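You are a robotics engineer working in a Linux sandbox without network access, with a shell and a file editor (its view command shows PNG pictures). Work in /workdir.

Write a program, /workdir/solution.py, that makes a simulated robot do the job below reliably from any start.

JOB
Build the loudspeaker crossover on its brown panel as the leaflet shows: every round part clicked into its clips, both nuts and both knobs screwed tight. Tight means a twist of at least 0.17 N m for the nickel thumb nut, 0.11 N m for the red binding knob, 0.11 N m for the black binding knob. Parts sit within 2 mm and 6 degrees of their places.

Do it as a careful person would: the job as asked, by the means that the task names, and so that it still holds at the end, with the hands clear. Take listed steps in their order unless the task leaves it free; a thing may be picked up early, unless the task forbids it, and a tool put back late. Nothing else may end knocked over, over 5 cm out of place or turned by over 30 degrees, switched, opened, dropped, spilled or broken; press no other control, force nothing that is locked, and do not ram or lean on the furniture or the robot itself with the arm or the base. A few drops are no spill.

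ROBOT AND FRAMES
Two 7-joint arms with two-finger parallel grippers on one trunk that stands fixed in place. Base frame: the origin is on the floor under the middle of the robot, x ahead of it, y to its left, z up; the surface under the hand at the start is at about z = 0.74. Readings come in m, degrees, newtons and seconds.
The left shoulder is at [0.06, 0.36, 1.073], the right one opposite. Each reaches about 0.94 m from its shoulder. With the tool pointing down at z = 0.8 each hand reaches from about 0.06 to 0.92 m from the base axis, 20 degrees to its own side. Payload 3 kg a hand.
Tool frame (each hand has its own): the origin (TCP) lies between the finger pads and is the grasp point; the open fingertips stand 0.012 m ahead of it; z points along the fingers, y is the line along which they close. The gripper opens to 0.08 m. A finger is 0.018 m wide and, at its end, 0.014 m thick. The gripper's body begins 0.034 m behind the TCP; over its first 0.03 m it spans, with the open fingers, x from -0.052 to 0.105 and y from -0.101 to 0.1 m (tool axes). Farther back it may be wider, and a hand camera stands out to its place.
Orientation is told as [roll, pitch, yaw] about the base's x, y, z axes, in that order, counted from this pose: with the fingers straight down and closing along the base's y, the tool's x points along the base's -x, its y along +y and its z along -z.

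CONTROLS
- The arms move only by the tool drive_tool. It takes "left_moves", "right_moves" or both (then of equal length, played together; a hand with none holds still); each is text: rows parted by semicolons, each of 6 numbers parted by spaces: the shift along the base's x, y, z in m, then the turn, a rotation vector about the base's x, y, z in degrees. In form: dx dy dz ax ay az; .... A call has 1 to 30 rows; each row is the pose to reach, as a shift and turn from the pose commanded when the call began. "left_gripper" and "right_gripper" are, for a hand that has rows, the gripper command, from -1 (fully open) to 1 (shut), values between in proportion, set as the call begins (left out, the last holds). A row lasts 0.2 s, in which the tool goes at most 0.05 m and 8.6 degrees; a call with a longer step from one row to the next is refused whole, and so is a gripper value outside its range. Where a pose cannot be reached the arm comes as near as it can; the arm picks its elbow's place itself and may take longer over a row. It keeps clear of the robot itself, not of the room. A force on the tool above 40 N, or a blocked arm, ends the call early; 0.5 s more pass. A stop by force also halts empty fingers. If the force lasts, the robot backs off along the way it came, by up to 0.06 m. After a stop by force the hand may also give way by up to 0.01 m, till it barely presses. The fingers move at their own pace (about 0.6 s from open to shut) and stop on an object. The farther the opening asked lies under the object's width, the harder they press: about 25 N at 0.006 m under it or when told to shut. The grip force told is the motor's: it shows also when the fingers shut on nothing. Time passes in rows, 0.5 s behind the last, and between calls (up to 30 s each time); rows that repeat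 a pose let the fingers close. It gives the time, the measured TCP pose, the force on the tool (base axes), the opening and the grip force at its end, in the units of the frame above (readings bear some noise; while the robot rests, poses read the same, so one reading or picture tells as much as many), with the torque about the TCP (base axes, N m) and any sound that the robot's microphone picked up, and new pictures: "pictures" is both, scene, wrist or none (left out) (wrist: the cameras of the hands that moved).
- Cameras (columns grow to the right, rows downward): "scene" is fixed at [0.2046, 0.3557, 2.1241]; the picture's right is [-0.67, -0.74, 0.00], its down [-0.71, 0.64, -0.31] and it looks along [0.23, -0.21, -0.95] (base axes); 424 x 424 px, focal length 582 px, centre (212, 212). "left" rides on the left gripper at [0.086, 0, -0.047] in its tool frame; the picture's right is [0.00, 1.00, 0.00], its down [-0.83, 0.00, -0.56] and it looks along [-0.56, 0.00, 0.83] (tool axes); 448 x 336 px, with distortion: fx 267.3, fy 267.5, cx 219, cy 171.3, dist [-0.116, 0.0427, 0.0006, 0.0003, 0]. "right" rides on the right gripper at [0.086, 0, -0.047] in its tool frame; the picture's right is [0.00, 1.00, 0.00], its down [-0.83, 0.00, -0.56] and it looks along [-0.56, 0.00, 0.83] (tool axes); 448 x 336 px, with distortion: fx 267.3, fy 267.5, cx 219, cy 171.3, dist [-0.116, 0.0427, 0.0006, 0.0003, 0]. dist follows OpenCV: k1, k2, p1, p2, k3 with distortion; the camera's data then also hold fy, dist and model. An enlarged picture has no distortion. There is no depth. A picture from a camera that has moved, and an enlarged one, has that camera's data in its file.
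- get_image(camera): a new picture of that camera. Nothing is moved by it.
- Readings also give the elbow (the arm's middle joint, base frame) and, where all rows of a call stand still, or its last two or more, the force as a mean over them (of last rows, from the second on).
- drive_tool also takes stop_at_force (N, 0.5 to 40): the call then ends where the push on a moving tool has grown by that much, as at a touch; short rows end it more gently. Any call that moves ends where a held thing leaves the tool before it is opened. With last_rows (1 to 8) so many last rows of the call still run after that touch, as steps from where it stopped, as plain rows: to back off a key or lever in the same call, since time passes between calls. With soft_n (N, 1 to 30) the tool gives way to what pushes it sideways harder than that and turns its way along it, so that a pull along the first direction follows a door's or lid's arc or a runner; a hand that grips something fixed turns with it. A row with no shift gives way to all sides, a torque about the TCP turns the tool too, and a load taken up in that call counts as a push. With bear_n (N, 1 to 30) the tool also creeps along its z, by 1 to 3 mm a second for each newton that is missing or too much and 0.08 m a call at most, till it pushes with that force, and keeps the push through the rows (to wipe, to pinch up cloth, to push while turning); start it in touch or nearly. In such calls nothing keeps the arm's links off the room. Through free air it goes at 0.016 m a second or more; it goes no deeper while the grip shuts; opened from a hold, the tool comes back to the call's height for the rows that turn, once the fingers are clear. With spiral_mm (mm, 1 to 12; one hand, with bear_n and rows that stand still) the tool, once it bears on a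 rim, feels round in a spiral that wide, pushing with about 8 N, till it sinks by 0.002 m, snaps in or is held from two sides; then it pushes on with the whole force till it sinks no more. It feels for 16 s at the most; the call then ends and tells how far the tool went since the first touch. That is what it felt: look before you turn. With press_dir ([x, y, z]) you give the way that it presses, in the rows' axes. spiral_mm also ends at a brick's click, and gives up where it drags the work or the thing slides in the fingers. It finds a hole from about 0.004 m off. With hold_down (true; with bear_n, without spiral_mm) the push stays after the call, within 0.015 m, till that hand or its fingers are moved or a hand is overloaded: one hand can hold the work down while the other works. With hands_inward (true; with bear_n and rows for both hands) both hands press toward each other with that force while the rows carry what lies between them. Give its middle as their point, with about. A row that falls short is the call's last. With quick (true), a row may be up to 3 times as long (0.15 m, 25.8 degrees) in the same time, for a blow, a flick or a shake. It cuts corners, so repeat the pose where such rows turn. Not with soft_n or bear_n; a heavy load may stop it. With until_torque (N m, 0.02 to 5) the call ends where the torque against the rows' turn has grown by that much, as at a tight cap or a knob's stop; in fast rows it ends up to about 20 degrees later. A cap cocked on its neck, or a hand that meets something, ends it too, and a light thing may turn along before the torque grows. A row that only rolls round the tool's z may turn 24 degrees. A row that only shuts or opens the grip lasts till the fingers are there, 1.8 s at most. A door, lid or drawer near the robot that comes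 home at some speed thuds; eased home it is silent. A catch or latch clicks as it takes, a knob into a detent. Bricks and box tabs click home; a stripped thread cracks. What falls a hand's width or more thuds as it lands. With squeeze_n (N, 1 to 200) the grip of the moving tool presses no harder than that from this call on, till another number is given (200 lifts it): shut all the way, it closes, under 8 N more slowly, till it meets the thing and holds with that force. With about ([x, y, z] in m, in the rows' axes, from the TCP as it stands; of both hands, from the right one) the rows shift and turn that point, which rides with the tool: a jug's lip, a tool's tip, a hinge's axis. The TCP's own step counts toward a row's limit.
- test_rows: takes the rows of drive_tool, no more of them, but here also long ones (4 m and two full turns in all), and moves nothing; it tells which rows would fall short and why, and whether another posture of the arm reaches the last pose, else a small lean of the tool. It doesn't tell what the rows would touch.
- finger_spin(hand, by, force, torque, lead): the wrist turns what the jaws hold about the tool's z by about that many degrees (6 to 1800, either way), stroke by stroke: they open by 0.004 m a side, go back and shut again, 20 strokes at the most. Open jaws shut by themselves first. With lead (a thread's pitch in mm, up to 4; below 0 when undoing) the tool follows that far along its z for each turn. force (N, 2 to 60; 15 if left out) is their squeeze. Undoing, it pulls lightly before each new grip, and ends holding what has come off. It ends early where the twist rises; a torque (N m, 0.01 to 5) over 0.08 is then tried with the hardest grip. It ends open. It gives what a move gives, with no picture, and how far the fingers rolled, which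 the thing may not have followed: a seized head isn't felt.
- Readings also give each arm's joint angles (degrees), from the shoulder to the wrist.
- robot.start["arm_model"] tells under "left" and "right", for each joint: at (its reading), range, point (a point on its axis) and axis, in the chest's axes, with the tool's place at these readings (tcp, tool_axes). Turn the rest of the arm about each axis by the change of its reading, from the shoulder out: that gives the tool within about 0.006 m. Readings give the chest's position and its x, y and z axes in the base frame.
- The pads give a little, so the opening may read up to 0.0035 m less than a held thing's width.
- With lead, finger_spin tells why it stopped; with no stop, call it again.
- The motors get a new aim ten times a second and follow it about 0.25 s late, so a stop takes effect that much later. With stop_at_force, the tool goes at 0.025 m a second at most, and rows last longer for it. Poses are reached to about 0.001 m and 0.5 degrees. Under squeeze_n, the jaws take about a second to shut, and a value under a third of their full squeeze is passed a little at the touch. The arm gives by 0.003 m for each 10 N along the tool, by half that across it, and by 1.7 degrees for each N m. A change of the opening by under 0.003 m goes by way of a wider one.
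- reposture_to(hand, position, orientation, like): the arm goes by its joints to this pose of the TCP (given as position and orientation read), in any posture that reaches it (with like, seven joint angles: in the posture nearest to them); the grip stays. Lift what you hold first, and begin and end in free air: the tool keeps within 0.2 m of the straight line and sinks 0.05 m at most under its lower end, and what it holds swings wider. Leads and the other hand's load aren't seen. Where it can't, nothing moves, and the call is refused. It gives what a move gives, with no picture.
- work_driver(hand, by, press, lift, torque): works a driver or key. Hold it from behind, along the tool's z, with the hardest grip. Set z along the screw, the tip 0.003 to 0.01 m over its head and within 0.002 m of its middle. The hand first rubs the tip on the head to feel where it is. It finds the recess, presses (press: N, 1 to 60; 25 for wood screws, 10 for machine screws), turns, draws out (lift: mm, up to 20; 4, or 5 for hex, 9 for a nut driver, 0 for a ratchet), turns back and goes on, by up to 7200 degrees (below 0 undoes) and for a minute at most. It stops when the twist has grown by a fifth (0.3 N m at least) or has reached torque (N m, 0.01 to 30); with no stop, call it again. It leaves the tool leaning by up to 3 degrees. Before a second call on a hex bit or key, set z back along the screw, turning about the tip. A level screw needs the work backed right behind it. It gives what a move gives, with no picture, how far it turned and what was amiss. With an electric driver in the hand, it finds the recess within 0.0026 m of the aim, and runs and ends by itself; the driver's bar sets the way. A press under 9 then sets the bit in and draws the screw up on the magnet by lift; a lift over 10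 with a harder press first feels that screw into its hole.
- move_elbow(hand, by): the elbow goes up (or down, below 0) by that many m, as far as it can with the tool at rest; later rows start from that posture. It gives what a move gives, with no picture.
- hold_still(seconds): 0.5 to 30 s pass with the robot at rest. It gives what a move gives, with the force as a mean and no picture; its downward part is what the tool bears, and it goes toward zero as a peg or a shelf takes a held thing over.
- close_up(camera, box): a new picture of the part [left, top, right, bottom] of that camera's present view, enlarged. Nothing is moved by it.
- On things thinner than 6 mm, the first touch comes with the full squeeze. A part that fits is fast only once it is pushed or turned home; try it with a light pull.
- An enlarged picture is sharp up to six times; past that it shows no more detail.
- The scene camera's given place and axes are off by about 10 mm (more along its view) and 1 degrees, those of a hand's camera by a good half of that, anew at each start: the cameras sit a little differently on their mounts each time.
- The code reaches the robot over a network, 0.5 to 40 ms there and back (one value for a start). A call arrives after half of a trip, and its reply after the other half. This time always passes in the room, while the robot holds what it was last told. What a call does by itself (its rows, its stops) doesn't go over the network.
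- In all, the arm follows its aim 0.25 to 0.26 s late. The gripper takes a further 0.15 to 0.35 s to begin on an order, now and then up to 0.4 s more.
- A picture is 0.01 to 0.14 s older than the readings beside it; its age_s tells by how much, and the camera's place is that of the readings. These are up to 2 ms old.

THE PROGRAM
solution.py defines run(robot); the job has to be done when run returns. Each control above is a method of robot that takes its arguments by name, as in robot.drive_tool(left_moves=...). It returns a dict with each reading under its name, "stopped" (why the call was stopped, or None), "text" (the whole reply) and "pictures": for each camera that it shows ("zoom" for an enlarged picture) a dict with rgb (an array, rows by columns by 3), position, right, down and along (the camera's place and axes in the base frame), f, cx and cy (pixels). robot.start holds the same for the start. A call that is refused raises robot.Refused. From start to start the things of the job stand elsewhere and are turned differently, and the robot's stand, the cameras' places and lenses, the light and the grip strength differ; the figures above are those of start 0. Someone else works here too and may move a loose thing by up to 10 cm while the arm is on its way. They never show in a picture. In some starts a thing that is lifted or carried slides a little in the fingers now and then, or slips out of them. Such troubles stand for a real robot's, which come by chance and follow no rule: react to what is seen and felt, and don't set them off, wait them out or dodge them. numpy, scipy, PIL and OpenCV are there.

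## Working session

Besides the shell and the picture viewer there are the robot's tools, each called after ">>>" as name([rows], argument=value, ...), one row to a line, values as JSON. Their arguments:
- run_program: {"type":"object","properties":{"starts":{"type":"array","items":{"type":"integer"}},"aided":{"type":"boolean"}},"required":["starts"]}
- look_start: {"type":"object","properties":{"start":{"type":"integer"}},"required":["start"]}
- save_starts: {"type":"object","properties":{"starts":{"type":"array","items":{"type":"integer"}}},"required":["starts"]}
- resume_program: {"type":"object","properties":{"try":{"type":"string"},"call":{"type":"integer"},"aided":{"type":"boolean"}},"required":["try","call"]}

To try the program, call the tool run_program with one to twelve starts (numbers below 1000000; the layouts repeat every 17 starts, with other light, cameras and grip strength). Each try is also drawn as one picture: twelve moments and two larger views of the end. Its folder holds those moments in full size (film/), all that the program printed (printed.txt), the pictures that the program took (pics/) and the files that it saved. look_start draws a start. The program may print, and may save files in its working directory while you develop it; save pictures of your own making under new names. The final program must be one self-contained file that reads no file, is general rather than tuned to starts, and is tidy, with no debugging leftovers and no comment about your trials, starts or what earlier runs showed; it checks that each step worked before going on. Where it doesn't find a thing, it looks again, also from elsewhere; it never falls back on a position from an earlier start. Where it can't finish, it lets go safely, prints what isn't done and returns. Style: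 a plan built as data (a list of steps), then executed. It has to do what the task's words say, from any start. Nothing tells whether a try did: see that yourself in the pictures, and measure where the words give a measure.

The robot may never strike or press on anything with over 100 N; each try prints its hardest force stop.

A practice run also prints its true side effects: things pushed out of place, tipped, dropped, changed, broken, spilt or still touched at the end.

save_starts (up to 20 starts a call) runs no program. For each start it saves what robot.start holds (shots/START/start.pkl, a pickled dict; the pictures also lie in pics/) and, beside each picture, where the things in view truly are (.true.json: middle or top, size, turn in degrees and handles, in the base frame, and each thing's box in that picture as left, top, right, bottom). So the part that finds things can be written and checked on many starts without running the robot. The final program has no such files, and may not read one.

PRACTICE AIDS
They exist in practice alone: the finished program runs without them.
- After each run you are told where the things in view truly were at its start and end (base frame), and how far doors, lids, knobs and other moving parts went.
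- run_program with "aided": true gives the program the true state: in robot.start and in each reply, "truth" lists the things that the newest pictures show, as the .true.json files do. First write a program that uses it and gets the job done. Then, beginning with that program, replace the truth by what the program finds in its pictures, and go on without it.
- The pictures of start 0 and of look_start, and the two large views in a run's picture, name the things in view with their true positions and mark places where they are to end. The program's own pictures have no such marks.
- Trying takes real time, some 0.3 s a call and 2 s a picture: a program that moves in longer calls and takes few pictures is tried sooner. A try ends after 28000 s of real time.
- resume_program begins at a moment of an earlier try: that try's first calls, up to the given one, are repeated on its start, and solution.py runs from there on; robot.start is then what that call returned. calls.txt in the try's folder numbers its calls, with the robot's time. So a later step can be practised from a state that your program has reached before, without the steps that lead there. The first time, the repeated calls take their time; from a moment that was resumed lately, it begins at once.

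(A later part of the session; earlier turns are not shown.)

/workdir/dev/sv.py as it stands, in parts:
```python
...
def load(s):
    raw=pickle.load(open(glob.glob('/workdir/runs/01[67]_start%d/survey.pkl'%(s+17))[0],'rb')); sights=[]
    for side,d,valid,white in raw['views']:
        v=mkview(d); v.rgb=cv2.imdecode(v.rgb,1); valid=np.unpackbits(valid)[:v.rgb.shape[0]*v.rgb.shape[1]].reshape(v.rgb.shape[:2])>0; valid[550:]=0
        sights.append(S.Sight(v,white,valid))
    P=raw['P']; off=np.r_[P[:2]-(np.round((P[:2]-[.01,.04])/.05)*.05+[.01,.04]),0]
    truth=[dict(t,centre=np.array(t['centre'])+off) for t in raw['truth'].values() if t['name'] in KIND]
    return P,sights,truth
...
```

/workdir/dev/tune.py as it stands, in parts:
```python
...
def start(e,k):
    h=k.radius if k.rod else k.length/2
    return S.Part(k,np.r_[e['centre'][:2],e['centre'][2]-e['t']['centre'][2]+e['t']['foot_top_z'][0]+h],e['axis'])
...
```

```bash
cd /workdir && cat dev/spy.py dev/sub.py dev/sv.py dev/data.py dev/ks.py dev/t15.py dev/t16.py dev/t10.py; ls runs | tr '\n' ' '
```

```text
import pickle, time, traceback
np.set_printoptions(suppress=True, linewidth=250, precision=4)
LOG = open('log.txt', 'w'); CALLS = open('moves.txt', 'w'); KEPT = []
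class G: t = 0; n = 0; truth = {}; off = None; panel = None; robot = None; fresh = []; real = time.time()
def log(*a): print('%d/%.0f' % (G.n, G.t), *a, file=LOG, flush=True)
class Spy:
    def __init__(s, robot): s.r = robot; s.start = robot.start; s.Refused = robot.Refused; G.robot = s; s.note(robot.start)
    def note(s, r):
        G.t = r.get('time_s', G.t)
        if r.get('truth'):
            G.fresh = r['truth']
            for t in r['truth']:
                if 'panel' in t['name']: G.panel = (np.array(t['centre']), t['yaw'], G.t)
    def __getattr__(s, n):
        def f(**k):
            G.n += 1
            try: r = getattr(s.r, n)(**k)
            except s.Refused as e: log('REFUSED', n, k, e); raise
            s.note(r)
            if n == 'drive_tool':
                side = 'left' if 'left_moves' in k else 'right'; rows = k[side + '_moves'].split(';')
                heard = [l for l in r['text'].split('\n') if l.startswith('heard') or 'short' in l]
                print(G.n, G.t, side[0], len(rows), np.array(rows[-1].split(), float), {a: b for a, b in k.items() if 'moves' not in a}, '->', r[side + '_position'], r[side + '_orientation'], r[side + '_wrist_force'], r[side + '_torque'][2], r[side + '_grip_width'], r[side + '_finger_force'], r[side + '_joint angles'], r['stopped'], heard, file=CALLS, flush=True)
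                if heard: log('  ', heard)
                if r['stopped'] and 'grew by the amount' not in r['stopped']: log('   stop:', r['stopped'][:150])
            return r
        return f
def true_panel(panel):
    if G.panel is None or G.t - G.panel[2] > 3: return ''
    G.off = np.zeros(3)
    return 'TRUE err %s yaw %.1f/%.0f' % (((panel[:2] - G.off[:2] - G.panel[0][:2]) * 1000).round(1), np.degrees(panel[3]), G.panel[1])
def nearest(part):
    c = [t for t in G.fresh if t['name'] == part.kind.name]
    return min(c, key=lambda t: np.linalg.norm(t['centre'] - part.centre)) if c else None
def true_error(part):
    t = nearest(part)
    return '' if t is None else 'TRUE err %s tilt %s' % (((part.centre - (0 if G.off is None else G.off) - t['centre']) * 1000).round(1), t['tilt'])
def true_part(part):
    if not G.truth_on: return ''
    side = min(('left', 'right'), key=lambda s: np.linalg.norm(G.bench.arms[s == 'right'].place - part.centre))
    G.robot.close_up(camera=side, box=[190, 240, 250, 285]); t = nearest(part)
    return '' if t is None else 'TRUE %s yaw %s tilt %s' % (t['centre'], t['yaw'], t['tilt'])
def draw(view, part):
    rgb = view.rgb.copy(); k = part.kind; a = part.axis; eye = view.place - part.centre; e1 = unit(eye - (eye @ a) * a + 1e-9); F = np.c_[e1, np.cross(a, e1), a]; e = eye @ F / .001
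    r = k.rims; vis = np.maximum(((e - r[:, :3]) * r[:, 6:9]).sum(1), ((e - r[:, :3]) * r[:, 9:12]).sum(1)) > 0
    f = k.flanks; c = np.minimum(f[:, 0] / e[0], 1); P = np.vstack([r[vis, :3], np.c_[f[:, 0] * c, f[:, 0] * f[:, 2] * np.sqrt(1 - c * c), f[:, 1]]])
    for p in view.pixel(part.centre + P @ F.T * .001): cv2.circle(rgb, tuple(np.rint(p * 16).astype(int).tolist()), 20, (255, 0, 255), -1, cv2.LINE_AA, 4)
    return rgb
def packed(sg): 
    d = dict(sg.view.__dict__); d['rgb'] = cv2.imencode('.png', sg.view.rgb)[1]
    return d, np.packbits(sg.valid), np.median((log_colour(cv2.GaussianBlur(sg.view.rgb.astype(np.float32), (0, 0), .9)) - sg.colour)[::20, ::20].reshape(-1, 3), 0)
def keep(tag, what, sights):
    if tag == 'map':
        G.bench = what; G.truth_on = 'truth' in G.robot.start
        rec = dict(P=what.panel, parts=[(p.kind.name, p.centre, p.axis, p.match) for p in what.loose])
    else:
        rec = dict(part=(what.kind.name, what.centre, what.axis, what.match), tool=(G.bench.arm.place, G.bench.arm.axes), truth=nearest(what), off=G.off)
        cv2.imwrite('k%04d_%s.jpg' % (G.n, tag), np.hstack([cv2.resize(draw(s.view, what), (448, 336)) for s in sights])[..., ::-1])
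    pickle.dump(dict(rec, tag=tag, n=G.n, views=[packed(s) for s in sights]), open('k%04d_%s.pkl' % (G.n, tag), 'wb'))
def report(bench):
    log('END done', len(bench.done), 'real %.0f' % (time.time() - G.real), 'panel', bench.panel)
_run = run
def run(robot):
    try: _run(robot)
    except Exception: log(traceback.format_exc()); raise
_co = Bench.carry_out
Bench.carry_out = lambda b, step: _co(b, step) if PLAN.index(step) in ONLY else None
ONLY = (0, 6, 7, 9)
import sys,time; sys.path.insert(0,'/workdir/dev')
from data import *
cv2.setNumThreads(1)
def mkview(dd):
    v=S.View.__new__(S.View); v.__dict__.update(dd); return v
def load(s):
    raw=pickle.load(open(glob.glob('/workdir/runs/01[67]_start%d/survey.pkl'%(s+17))[0],'rb')); sights=[]
    for side,d,valid,white in raw['views']:
        v=mkview(d); v.rgb=cv2.imdecode(v.rgb,1); valid=np.unpackbits(valid)[:v.rgb.shape[0]*v.rgb.shape[1]].reshape(v.rgb.shape[:2])>0; valid[550:]=0
        sights.append(S.Sight(v,white,valid))
    P=raw['P']; off=np.r_[P[:2]-(np.round((P[:2]-[.01,.04])/.05)*.05+[.01,.04]),0]
    truth=[dict(t,centre=np.array(t['centre'])+off) for t in raw['truth'].values() if t['name'] in KIND]
    return P,sights,truth
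def mapimg(T,parts):
    H=T.with_parts(T.ground,parts); im=cv2.applyColorMap(np.uint8(np.clip((H-.74)/.06,0,1)*255),cv2.COLORMAP_VIRIDIS)[...,::-1].copy()
    im[T.with_parts(np.zeros(T.SHAPE),parts)>0]=(255,60,60); return im[::-1,::-1]
def kviews(f):
    r=pickle.load(open(f,'rb')); out=[]
    for d,valid,white in r['views']:
        v=mkview(d); v.rgb=cv2.imdecode(v.rgb,1); valid=np.unpackbits(valid)[:v.rgb.shape[0]*v.rgb.shape[1]].reshape(v.rgb.shape[:2])>0
        out.append(S.Sight(v,white,valid))
    return r,out
import pickle, glob, sys, cv2, numpy as np
sys.path.insert(0,'/workdir/dev')
from sheet import sheet
np.set_printoptions(suppress=True,linewidth=200,precision=4)
import importlib.util, types
def src():
    m=types.ModuleType('S'); sys.modules['S']=m
    code=''.join(open(f).read() for f in sorted(glob.glob('/workdir/src/[a-y]_*.py')))
    open('/tmp/S_src.py','w').write(code)
    exec(compile(code,'/tmp/S_src.py','exec'),m.__dict__); return m
S=src(); S.log=lambda *a:None
def path(s): return sorted(glob.glob('/workdir/runs/0[01][019]_start%d/data.pkl'%s))[-1]
class D:
    def __init__(d,s):
        d.s=s; raw=pickle.load(open(path(s),'rb')); d.log=raw['log']; d.truth=raw['truth']; d.cal=raw['cal']
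    def view(d,i):
        tag,cam,p=d.log[i]; p=dict(p); p['rgb']=cv2.imdecode(p['rgb'],1); v=S.View(p,d.cal[cam][1]); v.tag=tag; v.cam=cam; v.whole='dist' in p and np.any(p['dist']); return v
    def views(d,f): return [d.view(i) for i,(t,c,p) in enumerate(d.log) if f(t,c)]
    def P(d):
        for k,t in d.truth.items():
            if 'panel' in k[0]: return np.r_[t['centre'][:2],.754]
        return np.r_[np.round((d.cal['left'][0][:2]+d.cal['right'][0][:2])/2,2),.754]
    def off(d,cam): return d.cal[cam][0][:3]-d.P()
KIND={st.kind.name:st.kind for st in S.PLAN}
TABLE=None
def white(d,cam):
    vs=[v for v in d.views(lambda t,c: t in('survey0',) and c==cam) if v.whole]
    c=S.log_colour(vs[0].rgb[20:180,80:370]).reshape(-1,3)
    return np.median(c,0)-np.array([0,-.37,.24])
def truth_part(d,t,cam):
    k=KIND[t['name']]; y=np.radians(t['yaw'])
    return S.Part(k,np.array(t['centre'])+d.off(cam),np.array([np.cos(y),np.sin(y),0]) if k.rod else S.UP.copy())
def draw(rgb,view,part,col=(255,0,255),scale=1):
    k=part.kind; a=part.axis; eye=view.place-part.centre; e1=S.unit(eye-(eye@a)*a+1e-9); e2=np.cross(a,e1); F=np.c_[e1,e2,a]; e=eye@F/.001
    r=k.rims; vis=np.maximum(((e-r[:,:3])*r[:,6:9]).sum(1),((e-r[:,:3])*r[:,9:12]).sum(1))>0
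    f=k.flanks; c=np.minimum(f[:,0]/e[0],1); P=np.vstack([r[vis,:3],np.c_[f[:,0]*c,f[:,0]*f[:,2]*np.sqrt(1-c*c),f[:,1]]])
    for p in (view.pixel(part.centre+P@F.T*.001)+.5)*scale-.5: cv2.circle(rgb,tuple(np.rint(p*16).astype(int).tolist()),14,col,-1,cv2.LINE_AA,4)
def crop(view,parts,size=300,r=None):
    p=parts[0]; r=r or 1.25*np.hypot(p.kind.radius,p.kind.length/2); c=view.pixel(p.centre); h=view.focal[0]*r/((p.centre-view.place)@view.axes[:,2]); s=size/2/h
    im=cv2.warpAffine(view.rgb,np.array([[s,0,size/2-.5-s*c[0]],[0,s,size/2-.5-s*c[1]]]),(size,size),flags=cv2.INTER_CUBIC)
    import copy; v=copy.copy(view); v.focal=view.focal*s; v.centre=(view.centre-c)*s+size/2-.5
    for q,col in zip(parts,[(255,0,255),(0,255,0)]): draw(im,v,q,col)
    return im
def pairs(d):
    idx=[i for i,(t,c,p) in enumerate(d.log) if not isinstance(t,str)]
    for i in idx[::2]:
        t=d.truth[d.log[i][0][1]]
        if t['name'] in KIND: yield t,[d.view(i),d.view(i+1)]
import sys,glob,cv2,numpy as np
sys.path.insert(0,'/workdir/dev')
from sheet import sheet
# ks.py RUN from to [pattern]
run=glob.glob('/workdir/runs/'+sys.argv[1])[0]; a,b=int(sys.argv[2]),int(sys.argv[3]); pat=sys.argv[4] if len(sys.argv)>4 else ''
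items=[]
for f in sorted(glob.glob(run+'/k*%s.jpg'%pat)):
    n=int(f.split('/')[-1][1:5])
    if a<=n<=b:
        im=cv2.imread(f)[...,::-1]
        for i in range(im.shape[1]//448): items.append((f.split('/')[-1][1:-4],im[:,448*i:448*i+448].copy()))
sheet(items[:30],'/workdir/v/a.png',cols=min(6,len(items)),size=(300,225) if len(items)>8 else (448,336))
import sys; sys.path.insert(0,'/workdir/dev')
from sv import *
items=[]
CR=[(90,42.5,12,58),(30,42.5,10,50),(30,-42.5,8,46),(-30,42.5,7,52),(-30,-42.5,13,56),(-90,42.5,7,52),(-90,-42.5,7,46)]
T=np.array([.56+float(sys.argv[1]),.04+float(sys.argv[2]),.752]); H=eval('lambda r:'+sys.argv[3])
def line(im,v,a,b,col,k=2):
    p,q=[tuple(np.int32(((v.pixel(T+np.array(x)*.001)+.5)*k-.5)*16).tolist()) for x in (a,b)]
    if max(map(abs,p+q))<1e5: cv2.line(im,p,q,col,1,cv2.LINE_AA,4)
for f,i in (('021_start2/k0386',0),('021_start2/k0327',1),('021_start2/k0375',0),('021_start0/k0222',0),('021_start0/k0177',1),('021_start2/k0408',0)):
    r,sg=kviews('runs/%s_look.pkl'%f); v=sg[i].view; im=cv2.resize(v.rgb,None,fx=2,fy=2,interpolation=cv2.INTER_CUBIC)
    C=[(120,85,0),(120,-85,0),(-120,-85,0),(-120,85,0)]
    for a,b in zip(C,C[1:]+C[:1]): line(im,v,a,b,(255,255,0))
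    for x,y,r,L in CR:
        for s in (-1,1):
            for w in (-1,1):
                line(im,v,(x+w*(r+4),y+s*(L/2-1),H(r)),(x+w*(r+4),y+s*(L/2-6),H(r)),(255,0,0))
                line(im,v,(x+w*(r+1.5),y+s*(L/2-1),0),(x+w*(r+1.5),y+s*(L/2-6),0),(0,255,0))
            line(im,v,(x-r*.5,y+s*(L/2+3),H(r)),(x+r*.5,y+s*(L/2+3),H(r)),(255,0,255))
    items.append((f,im))
sheet(items,'v/a.png',cols=3,size=(660,495))
import sys; sys.path.insert(0,'/workdir/dev')
from sv import *
items=[]
for n in ('1265_look','1280_hold','1557_look','1565_hold','1689_look','1713_look','1719_look','1741_look'):
    r,sg=kviews('runs/021_start16/k%s.pkl'%n); t=r['truth']; name,c,a,m=r['part']; p=S.Part(KIND[name],c,a)
    ax={0:S.UP,1:S.UP,180:-S.UP,179:-S.UP}.get(t['tilt'])
    if ax is None:
        c=[S.refine(S.Part(p.kind,np.array(t['centre']),np.array([np.cos(y),np.sin(y),0])),sg,1,8,.5) for y in np.radians(np.arange(0,360,20))]
        q=max([q for q in c if np.linalg.norm(q.centre-t['centre'])<.0025 and abs(q.axis[2])<.2],key=lambda q:q.match)
    else: q=S.refine(S.Part(p.kind,np.array(t['centre']),ax),sg,.7,2)
    f=lambda p:np.array([S.in_view(p.kind,p.centre[None],p.axis[None],s,.5) for s in sg]).round(2).ravel()
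    print(n,'found',f(p),'true',f(q),q.axis.round(2),((q.centre-t['centre'])*1000).round(1))
    for s in sg:
        items.append((n,crop(s.view,[q],300)))
        v=mkview(dict(s.view.__dict__)); v.rgb=np.uint8(np.repeat(np.linalg.norm(s.edges,axis=2)[...,None],3,2).clip(0,1)*255); items.append((n,crop(v,[q],300)))
sheet(items,'v/a.png',cols=8,size=(250,250))
import sys; sys.path.insert(0,'/workdir/dev')
from sv import *
from multiprocessing import Pool
class Rb: start=pickle.load(open('/workdir/shots/0/start.pkl','rb'))
def one(s):
    arms=[S.Arm(Rb,'left'),S.Arm(Rb,'right')]
    P,sights,truth=load(s); parts=[S.Part(KIND[n],c,a,m) for n,c,a,m in pickle.load(open('/tmp/parts%d.pkl'%s,'rb'))]
    T=S.Table(P,sights); T.level(P,parts); done=[]; out=[]; t0=time.time(); ns=0
    for st in S.PLAN:
        c=[p for p in parts if p.kind is st.kind]
        if not c: continue
        p=c[0]; parts.remove(p); room=S.Room(T,T.with_parts(T.with_panel(P),parts+done)); seat=st.seated(P); msg=[]
        if abs(p.axis[2])<.1 and p.kind.rod: p.axis=S.unit(p.axis*[1,1,0])
        if abs(p.axis[2])>.994: p.axis=S.UP*np.sign(p.axis[2])
        ideal=S.Part(p.kind,np.array([0,0,.0125-p.kind.bite*(.6 if p.kind.rod else 1)])+S.UP*p.kind.waist[:,1].mean()*.001,S.AHEAD if p.kind.rod else -S.UP)
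        seats={a:S.best_seat(room,a,ideal,seat).cost for a in arms}
        for k in range(4):
            g=S.best_grasp(room,arms,p,seats,st,lambda *a:0); h=p.into(g.place,g.axes); off=S.skew(p.kind,h.axis); lean,yaw=S.lean_and_yaw(g.axes)
            bite=12.5-h.waist()[2]*1000; g.arm.width=g.opening-.014
            m='%s c%.1f yaw%.0f lean%.0f off%.0f b%.1f'%(g.arm.side[0],g.cost,yaw,np.linalg.norm(lean),off,bite)
            if abs(off)<S.SQUARE[st.action] and abs(h.axis[1])<.7 and seats[g.arm]<100:
                if g.cost>9 or k: msg.append(m+' seat%.1f'%seats[g.arm])
                break
            r=S.best_rest(room,arms,g.arm,h,P); p=h.out_of(r.place,r.axes); ns+=1; msg.append(m+' >rest c%.1f tilt%.0f'%(r.cost,S.angle_between(p.axis,S.UP)))
            p.axis=S.unit(p.axis*[1,1,0]) if abs(p.axis[2])<.7 else S.UP*np.sign(p.axis[2]); p.centre[2]=.74+S.reach_down(p.kind,p.axis)
        if len(msg)>2 or msg and (float(msg[0].split()[1][1:])>(13 if len(msg)==1 else 24)): out.append('  %s: %s'%(p.kind.name[:12],' | '.join(msg)))
        done.append(seat)
    print(s,'stagings',ns,'t%.0f'%(time.time()-t0),*out,sep='\n' if 0 else ' ',flush=True)
if __name__=='__main__':
    with Pool(2,maxtasksperchild=1) as p: p.map(one,list(map(int,sys.argv[1:])) or range(17),1)
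002_start3 003_start3 004_start12 004_start2 005_start3 006_start3 007_start3 008_start3 009_start0 009_start1 009_start2 010_start3 010_start4 010_start5 010_start6 010_start7 010_start8 010_start9 011_start10 011_start11 011_start12 011_start13 011_start14 011_start15 011_start16 012_start13 013_start13 014_start13 015_start13 016_start17 016_start18 016_start19 016_start20 016_start21 016_start22 016_start23 016_start24 016_start25 017_start26 017_start27 017_start28 017_start29 017_start30 017_start31 017_start32 017_start33 018_start13 019_start3 020_start3 021_start0 021_start12 021_start13 021_start16 021_start2 021_start9 
```

```bash
cd /workdir && ls runs/021_start16 | grep -v '^k' | head; ls runs/021_start16/film | head -20; sed -n 1,60p runs/021_start16/log.txt | cut -c1-220
```

```text
calls.txt
film
film.png
log.txt
moves.txt
pics
printed.txt
solution.py
00_0s.png
01_48s.png
02_121s.png
03_187s.png
04_287s.png
05_438s.png
06_602s.png
07_785s.png
08_967s.png
09_1190s.png
10_1471s.png
11_1746s.png
3/3 spot 0.82 [ 0.561  -0.014   0.754   0.0175]
45/24 calibrated left [560.  -10.2 754.   -1.1   0.1  -4.1  -0.8  -6.2   7.5   2.2] 2441 0.84 [-0.8 -0.5  0.3] [ 85.9  -0.1 -47.5]
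130/66 calibrated right [560.3 -10.  754.   -0.5  -3.5   0.4   4.5   4.3  -5.9  -3.5] 2225 0.97 [0.7 1.1 0.2] [ 85.7   0.2 -47.3]
171/82 found 17 of 17 []
171/82 STEP white speaker fuse (-64, -86)
171/82 grasp left cost 3.4 [0.7011 0.0946 0.7545] [-0. -0.  0.] -81.0 held [-0.  0.  8.]
178/120 look white speaker fuse 0.9 moved [-0.1  0.1  0.2] [-0.16  0.99  0.  ] TRUE err [ 0.1 -0.4 -0.2] tilt 0
182/125 down False [-0.4  0.5 -0.4] [ 0.7  0.6 -0.1]
185/127 hold 0.8 [0.9 0.  7.7] skew -0.2 was [ 0.4 -0.   8. ] w 0.0132 TRUE err [0.3 0.5 0.6] tilt 3
191/130 track 89 [-0.2 -0.4  0.  -2.1] 
192/130 hold 0.77 [1.3 0.3 6.6] skew -0.1 was [0.9 0.  7.7] w 0.0132 TRUE err [-0.4  1.   0.2] tilt 3
194/131 hold 0.76 [ 1.4 -0.2  6.9] skew -0.4 was [1.3 0.3 6.6] w 0.0132 TRUE err [0.1 1.1 0.4] tilt 3
201/139    stop: stopped in row 12 (left hand): the force on the tool changed by as much as was asked; the commanded pose now lies on the row's line, as far along as t
201/139 clip True [0.  0.2 5.8] [-0.2  0.1  0.5]
208/145 look white speaker fuse 0.85 moved [-0.1 -0.2  5.5] [-0.  1.  0.] TRUE err [-0.3  0.6  0.5] tilt 3
212/145 track 81 [-0.1  0.   0.   1.5] 
212/145 inspect [-0.2 -0.1  5.5] 0.3
212/145 TROUBLE the white speaker fuse does not sit in its place
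213/146 grasp left cost 1.9 [ 0.4957 -0.0964  0.7745] [ 0.  0. -0.] -90.0 held [-0.  0.  3.]
217/149 look white speaker fuse 0.81 moved [ 0.3  0.1 -0.1] [0. 1. 0.] TRUE err [0.  0.7 0.4] tilt 3
222/155 down False [ 0.   0.2 -0.3] [-0.6 -0.4  0.9]
225/160    ['heard: snap']
225/160 clip False [ 0.1 -0.1  0.4] [-1.7  5.  13. ]
232/165 look white speaker fuse 0.81 moved [-0.2 -0.1  0.4] [-0.    1.    0.01] TRUE err [-0.3  0.5  0.4] tilt 3
236/165 track 78 [-0.2  0.1  0.   1.7] 
236/165 inspect [-0.2 -0.1  0.4] 0.5
236/165 STEP green power resistor (-27, -86)
236/165 grasp left cost 2.9 [ 0.4255 -0.0072  0.7545] [ 0. -1.  0.] -150.0 held [-0. -0.  8.]
241/169 look green power resistor 0.7 moved [-0.3  0.2  0.5] [0.87 0.5  0.  ] TRUE err [ 0.3 -0.   0. ] tilt 0
245/174 down False [ 0.7 -0.6 -0.1] [ 0.6 -0.5  0.1]
248/177 hold 0.69 [0.3 0.4 6.5] skew -0.3 was [-0.4  0.   7.2] w 0.0129 TRUE err [ 0.9 -0.2  0.2] tilt 1
254/180 track 138 [ 0.2 -0.   0.  -2.4] 
255/180 hold 0.7 [ 0.4 -0.1  6.6] skew -0.3 was [0.3 0.4 6.5] w 0.0129 TRUE err [0.3 0.9 0.6] tilt 1
257/181 hold 0.74 [ 0.7 -0.1  7. ] skew -0.5 was [ 0.4 -0.1  6.6] w 0.0129 TRUE err [-0.1  1.3  0.9] tilt 1
261/187 clip True [0.1 0.4 1.7] [-5.9  6.1 17.7]
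268/193 look green power resistor 0.83 moved [-0.1 -0.4  2.7] [ 0.    0.99 -0.1 ] TRUE err [-0.1  0.3 -0.3] tilt 6
272/193 track 110 [-0.2 -0.1  0.   0.8] 
272/193 inspect [ 0.1 -0.3  2.7] 5.9
272/193 TROUBLE the green power resistor does not sit in its place
273/195 grasp left cost 3.8 [ 0.5329 -0.0963  0.7717] [-6.  0.  0.] -90.0 held [-0.  0.  3.]
277/198 look green power resistor 0.73 moved [ 0.1 -0.2 -0.2] [ 0.    0.99 -0.11] TRUE err [-0.   0.1 -0.5] tilt 6
282/204 down False [-0.3 -0.3  0.1] [-0.8 -0.7  0.7]
285/208 clip False [ 0.2 -0.4  2.1] [-1.2  2.5 12.5]
292/214 look green power resistor 0.76 moved [-0.   0.2  2.7] [ 0.    1.   -0.09] TRUE err [-0.3 -0.2 -0.3] tilt 5
296/214 track 101 [ 0.1  0.2  0.  -0.8] 
296/214 inspect [-0.1 -0.   2.7] 5.1
296/214 TROUBLE the green power resistor does not sit in its place
297/215 grasp left cost 5.3 [ 0.536  -0.0954  0.7776] [-5. 20.  0.] -91.0 held [0.  0.  9.5]
301/217 look green power resistor 0.72 moved [-0.  -0.4 -0.3] [ 0.   1.  -0.1] TRUE err [-0.3 -0.6 -0.7] tilt 5
305/222 down False [ 0.5  0.6 -0.1] [-0.2  0.4 -0.5]
308/226 clip False [ 0.3 -0.4  1.5] [-1.8  1.2  7.6]
315/232 look green power resistor 0.77 moved [-0.   0.1  1.9] [ 0.    1.   -0.08] TRUE err [-0.2 -0.  -0.1] tilt 19
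319/232 track 108 [ 0.1 -0.1  0.  -1.5] 
319/232 inspect [-0.   0.2  1.9] 4.3
319/232 STEP green power resistor (10, -86)
319/232 grasp left cost 2.8 [0.4298 0.2186 0.7542] [ 0. -0.  0.] -111.0 held [-0. -0.  8.]
325/237 look green power resistor 0.78 moved [0.8 1.  1.6] [-0.37 -0.93 -0.02] TRUE err [0.6 0.6 0.8] tilt 0
334/245 down False [0.3 0.3 0.3] [-0.3  0.6  0.2]
337/247 hold 0.76 [-0.9 -0.3  6.6] skew -0.9 was [-0.4 -0.   6.6] w 0.0129 TRUE err [-0.2  0.7  0.3] tilt 2
343/251 track 128 [ 0.1 -0.3  0.   2.9] 
```

```bash
cd /workdir && grep -n "snap" runs/021_start16/moves.txt | head -3 | cut -c1-400; n=$(grep -n "snap" runs/021_start16/moves.txt | head -1 | cut -d: -f1); sed -n "$((n-6)),$((n+4))p" runs/021_start16/moves.txt | cut -c1-330
```

```text
87:225 159.6 l 5 [-0.      0.0003 -0.0042  0.      0.      0.    ] {'stop_at_force': 15} -> [0.496, -0.096, 0.7698] [-0.1, 0.0, -90.3] [-1.7, 5.0, 13.0] 0.04 0.013 23.3 [11.1, 49.9, 37.0, 104.3, -44.1, 41.3, -17.3] None ['heard: snap']
269:504 387.0 l 5 [ 0.0003  0.0009 -0.0039  0.      3.44    0.    ] {'stop_at_force': 15} -> [0.5023, -0.0106, 0.7733] [1.0, -0.1, -90.2] [-0.4, -2.1, 7.1] 0.03 0.0152 22.5 [9.1, 39.2, 29.0, 118.2, -37.6, 31.0, -24.7] None ['heard: snap']
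312:570 441.5 l 4 [-0.0003  0.0004 -0.0033  0.      0.      0.    ] {'stop_at_force': 15} -> [0.5511, -0.0107, 0.7714] [0.1, -0.1, -90.2] [-1.6, -1.4, 8.7] 0.0 0.0185 22.8 [9.6, 43.5, 27.4, 109.3, -33.4, 35.1, -31.8] None ['heard: snap']
219 151.0 l 2 [ 0.0006  0.0009 -0.0128 -0.      0.     -0.3702] {} -> [0.4968, -0.0963, 0.7946] [-0.2, -0.1, -90.3] [0.1, 1.4, -0.3] 0.0 0.0279 0.0 [9.4, 47.4, 39.3, 105.3, -42.5, 43.2, -18.3] None []
220 152.6 l 5 [-0.0006  0.     -0.009   0.      0.      0.    ] {'stop_at_force': 5} -> [0.4956, -0.095, 0.7861] [-0.2, -0.1, -90.3] [0.5, 0.0, 0.7] 0.04 0.0279 0.0 [9.8, 48.1, 38.5, 105.3, -43.1, 42.4, -17.8] None []
221 154.1 l 5 [ 0.0004 -0.001  -0.009   0.      0.      0.    ] {'stop_at_force': 5} -> [0.4961, -0.0965, 0.7769] [-0.2, -0.1, -90.3] [0.6, 0.1, 0.3] 0.02 0.0279 0.1 [10.5, 49.3, 37.8, 104.6, -43.6, 41.9, -17.6] None []
222 155.0 l 2 [ 0.      0.     -0.0025  0.      0.      0.    ] {'stop_at_force': 5} -> [0.4963, -0.0963, 0.7747] [-0.2, -0.1, -90.3] [-0.6, -0.4, 0.9] -0.01 0.0279 0.0 [10.7, 49.5, 37.6, 104.4, -43.7, 41.7, -17.6] None []
223 156.2 l 1 [0. 0. 0. 0. 0. 0.] {'squeeze_n': 30, 'left_gripper': 1.0} -> [0.496, -0.0959, 0.7748] [-0.2, -0.1, -90.3] [1.3, -0.1, 1.1] 0.02 0.013 23.4 [10.6, 49.4, 37.6, 104.6, -43.7, 41.7, -17.5] None []
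224 158.1 l 7 [-0.     -0.     -0.0064  0.      0.      0.    ] {'stop_at_force': 15} -> [0.4959, -0.0963, 0.7726] [-0.1, -0.2, -90.3] [-2.2, 4.1, 8.8] 0.02 0.013 23.1 [10.8, 49.7, 37.3, 104.5, -43.9, 41.4, -17.4] None []
225 159.6 l 5 [-0.      0.0003 -0.0042  0.      0.      0.    ] {'stop_at_force': 15} -> [0.496, -0.096, 0.7698] [-0.1, 0.0, -90.3] [-1.7, 5.0, 13.0] 0.04 0.013 23.3 [11.1, 49.9, 37.0, 104.3, -44.1, 41.3, -17.3] None ['heard: snap']
226 160.4 l 1 [-0.0002  0.0005  0.0026  0.      0.      0.    ] {} -> [0.496, -0.096, 0.7698] [-0.1, 0.0, -90.3] [0.9, 0.2, 8.2] 0.03 0.0127 23.1 [11.1, 49.9, 37.0, 104.3, -44.1, 41.3, -17.2] None []
227 162.2 l 1 [0. 0. 0. 0. 0. 0.] {'left_gripper': 0.495} -> [0.496, -0.096, 0.7698] [-0.2, 0.0, -90.3] [0.5, 0.4, -0.7] 0.02 0.0199 0.1 [11.1, 49.9, 37.0, 104.3, -43.9, 41.4, -17.3] None []
228 163.3 l 3 [ 0.0001 -0.      0.035   0.      0.      0.    ] {} -> [0.495, -0.0954, 0.8017] [-0.2, 0.0, -90.3] [0.0, -0.1, -0.5] -0.01 0.0199 0.1 [9.3, 46.2, 39.4, 106.0, -41.6, 43.4, -18.5] None []
229 164.3 l 2 [-0.044  -0.0003  0.0298 -0.0005 -0.1    -0.    ] {'left_gripper': 0.5} -> [0.4507, -0.095, 0.832] [0.0, 0.0, -90.2] [-0.2, 0.1, -0.4] 0.04 0.0199 0.0 [7.8, 39.1, 42.8, 114.0, -39.4, 42.4, -15.5] None []
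```

View /workdir/runs/021_start16/film.png

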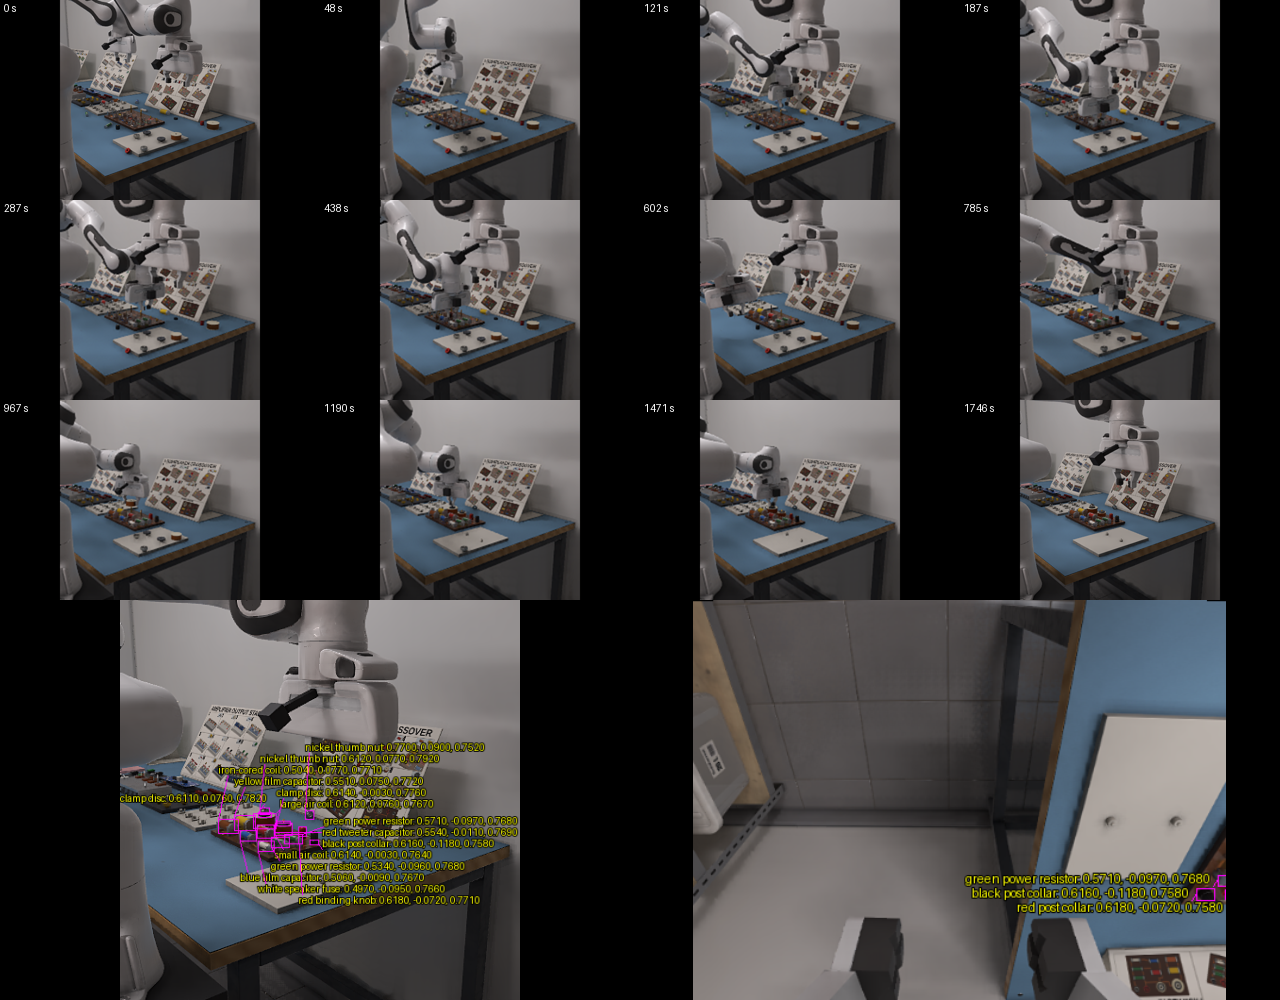

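```bash
cd /workdir && grep -rih "mean" runs/0*/printed.txt | cut -c1-300 | sort | uniq | head -8; grep -l "bear_n" dev/*.py; python3 - <<'E'
import pickle
s=pickle.load(open('shots/0/start.pkl','rb')); print([k for k in s])
E
grep -h "tighten\|test \|caught" runs/021_start*/log.txt | cut -c1-160; grep -h -B3 -A6 "until_torque': 0.264" runs/021_start16/moves.txt | cut -c1-260 | head -24
```

```text
left_mean force: [-0.08, 0.03, 0.01]
left_mean force: [-0.3, -0.17, -0.09]
left_mean force: [0.08, 0.25, -0.22]
right_mean force: [-0.03, 0.0, -0.18]
right_mean force: [0.24, 0.12, -0.27]
right_mean force: [1.39, -2.7, 0.42]
['stopped', 'text', 'time_s', 'left_position', 'left_orientation', 'left_wrist_force', 'left_torque', 'left_grip_width', 'left_finger_force', 'left_joint angles', 'left_elbow', 'right_position', 'right_orientation', 'right_wrist_force', 'right_torque', 'right_grip_width', 'right_finger_force', 'right_joint angles', 'right_elbow', 'chest position', 'chest axes', 'pictures', 'arm_model']
856/684 caught 
914/773 tighten -44 False 
920/778 test 0 True 
971/834 caught TRUE [0.616, -0.072, 0.777] yaw -57.0 tilt 0
1042/934 tighten -41 False TRUE [0.616, -0.071, 0.771] yaw -68.0 tilt 0
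1048/942 test -13 True TRUE [0.616, -0.071, 0.771] yaw -68.0 tilt 0
1289/1127 caught TRUE [0.61, 0.077, 0.801] yaw 60.0 tilt 1
1441/1331 caught TRUE [0.612, 0.076, 0.801] yaw -118.0 tilt 1
1582/1522 caught TRUE [0.612, 0.076, 0.798] yaw 125.0 tilt 179
910 765.8 l 1 [-0.     -0.0009  0.      0.      0.      0.    ] {} -> [0.6168, -0.1174, 0.7778] [0.0, 0.1, 87.4] [-0.6, -0.1, -0.2] -0.01 0.0258 0.0 [-99.5, -80.9, 113.7, 72.7, 73.6, 70.5, 99.9] None []
911 766.5 l 1 [-0.      0.0006  0.      0.     -0.      0.    ] {} -> [0.6165, -0.1168, 0.7775] [-0.1, 0.1, 87.4] [0.0, 0.6, 0.0] 0.03 0.0258 0.0 [-99.4, -80.9, 113.7, 73.0, 73.6, 70.4, 99.8] None []
912 767.5 l 1 [0. 0. 0. 0. 0. 0.] {'squeeze_n': 30, 'left_gripper': 1.0} -> [0.6163, -0.1168, 0.7775] [0.0, 0.1, 87.4] [-1.2, -0.7, 0.5] 0.0 0.0175 23.2 [-99.3, -80.8, 113.7, 73.1, 73.6, 70.5, 99.7] None []
913 773.0 l 15 [  0.   0.  -0.   0.   0. -45.] {'until_torque': 0.264} -> [0.6169, -0.1173, 0.7775] [0.0, 0.3, 42.9] [-0.4, 1.2, 2.4] 0.19 0.0172 22.8 [-100.4, -79.1, 116.2, 72.8, 71.0, 69.2, 55.7] None []
915 774.2 l 1 [0. 0. 0. 0. 0. 0.] {'left_gripper': 0.35} -> [0.6171, -0.1171, 0.7765] [0.0, 0.3, 42.2] [-0.2, 0.4, 0.5] 0.01 0.0257 0.0 [-100.5, -79.2, 116.2, 72.7, 71.0, 69.1, 55.1] None []
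916 775.3 l 3 [ 0.   0.  -0.   0.   0.  49.9] {} -> [0.617, -0.1161, 0.7772] [0.0, 0.1, 92.4] [-0.7, 0.1, 0.6] 0.02 0.0257 0.0 [-99.4, -81.0, 113.6, 73.0, 73.8, 70.5, 104.7] None []
917 776.0 l 1 [-0.0004 -0.0007  0.0008  0.      0.     -0.    ] {} -> [0.6163, -0.1171, 0.7781] [0.0, 0.1, 92.2] [-0.3, 1.5, -0.2] 0.0 0.0257 0.0 [-99.3, -80.9, 113.5, 73.0, 73.7, 70.6, 104.6] None []
918 777.1 l 1 [0. 0. 0. 0. 0. 0.] {'squeeze_n': 30, 'left_gripper': 1.0} -> [0.616, -0.1172, 0.7781] [0.0, 0.1, 92.2] [-1.5, 0.2, 0.0] 0.06 0.017 22.9 [-99.3, -80.9, 113.6, 73.0, 73.7, 70.6, 104.5] None []
919 778.0 l 10 [  0.   0.  -0.   0.   0. -15.] {'until_torque': 0.14300000000000002} -> [0.616, -0.117, 0.7781] [0.0, 0.1, 92.1] [-0.3, 0.5, -0.8] -0.04 0.017 23.6 [-99.3, -80.9, 113.6, 73.1, 73.7, 70.6, 104.5] stopped in row 2 (left hand): the torque grew by 
921 779.2 l 1 [0. 0. 0. 0. 0. 0.] {'left_gripper': 0.38749999999999996} -> [0.616, -0.117, 0.7781] [0.0, 0.1, 92.1] [0.1, -0.5, -0.1] 0.0 0.0246 0.1 [-99.3, -80.9, 113.6, 73.0, 73.7, 70.7, 104.5] None []
--
1038 925.7 r 1 [-0.0005  0.     -0.      0.     -0.      0.    ] {} -> [0.6172, -0.0713, 0.7781] [0.1, -0.1, -167.2] [0.4, -0.1, -0.5] -0.01 0.0257 0.0 [-117.0, -48.3, 142.7, 105.6, 43.1, 41.4, -191.8] None []
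1039 926.4 r 1 [-0.0006  0.      0.0004  0.     -0.      0.5   ] {} -> [0.6163, -0.0706, 0.7792] [0.1, -0.1, -166.7] [0.4, -0.5, 0.2] 0.01 0.0257 0.0 [-116.9, -48.2, 142.7, 105.7, 43.0, 41.4, -192.1] None []
1040 927.6 r 1 [0. 0. 0. 0. 0. 0.] {'squeeze_n': 30, 'right_gripper': 1.0} -> [0.6163, -0.0707, 0.7792] [0.2, -0.1, -166.7] [-0.5, -0.9, 0.1] -0.02 0.0165 23.1 [-116.8, -48.2, 142.6, 105.7, 42.9, 41.4, -192.1] None []
1041 933.5 r 15 [  0.   0.  -0.   0.   0. -45.] {'until_torque': 0.264} -> [0.6158, -0.0709, 0.779] [0.0, 0.0, 148.3] [-0.4, -1.0, 0.8] 0.01 0.0171 22.8 [-111.8, -51.5, 136.6, 105.2, 50.0, 44.5, -150.8] None []
1043 934.7 r 1 [0. 0. 0. 0. 0. 0.] {'right_gripper': 0.35} -> [0.6158, -0.0709, 0.779] [0.1, 0.0, 148.3] [0.6, 0.0, 0.7] -0.02 0.0264 0.0 [-111.8, -51.6, 136.6, 105.2, 50.0, 44.6, -150.8] None []
1044 935.8 r 3 [ 0.   0.  -0.   0.   0.  44.2] {} -> [0.6155, -0.0715, 0.7786] [0.2, 0.0, -167.4] [0.8, 0.4, 0.3] -0.03 0.0264 0.0 [-116.7, -48.2, 142.6, 106.0, 43.2, 41.1, -191.6] None []
1045 936.5 r 1 [ 0.0011  0.0004 -0.      0.      0.     -0.    ] {} -> [0.6166, -0.0713, 0.7789] [0.2, 0.0, -167.8] [0.7, 0.7, -0.7] 0.0 0.0264 0.2 [-116.8, -48.3, 142.5, 105.7, 43.2, 41.4, -191.2] None []
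1046 938.0 r 1 [0. 0. 0. 0. 0. 0.] {'squeeze_n': 30, 'right_gripper': 1.0} -> [0.6165, -0.071, 0.7788] [0.2, 0.0, -167.8] [-0.2, 1.2, 0.2] -0.02 0.0171 22.9 [-116.8, -48.4, 142.5, 105.7, 43.2, 41.4, -191.2] None []
1047 941.6 r 10 [  0.   0.  -0.   0.   0. -15.] {'until_torque': 0.14300000000000002} -> [0.6163, -0.0712, 0.7788] [0.0, -0.1, 177.9] [0.7, -0.7, 0.5] -0.02 0.0166 23.5 [-114.9, -49.5, 140.3, 105.4, 45.9, 42.6, -178.4] stopped in row 10 (right hand): the torqu
1049 943.1 r 1 [0. 0. 0. 0. 0. 0.] {'right_gripper': 0.39749999999999996} -> [0.6163, -0.0712, 0.7788] [0.0, -0.1, 177.9] [0.2, 0.6, 0.3] -0.02 0.0245 0.0 [-114.9, -49.5, 140.3, 105.4, 45.9, 42.6, -178.4] None []
```

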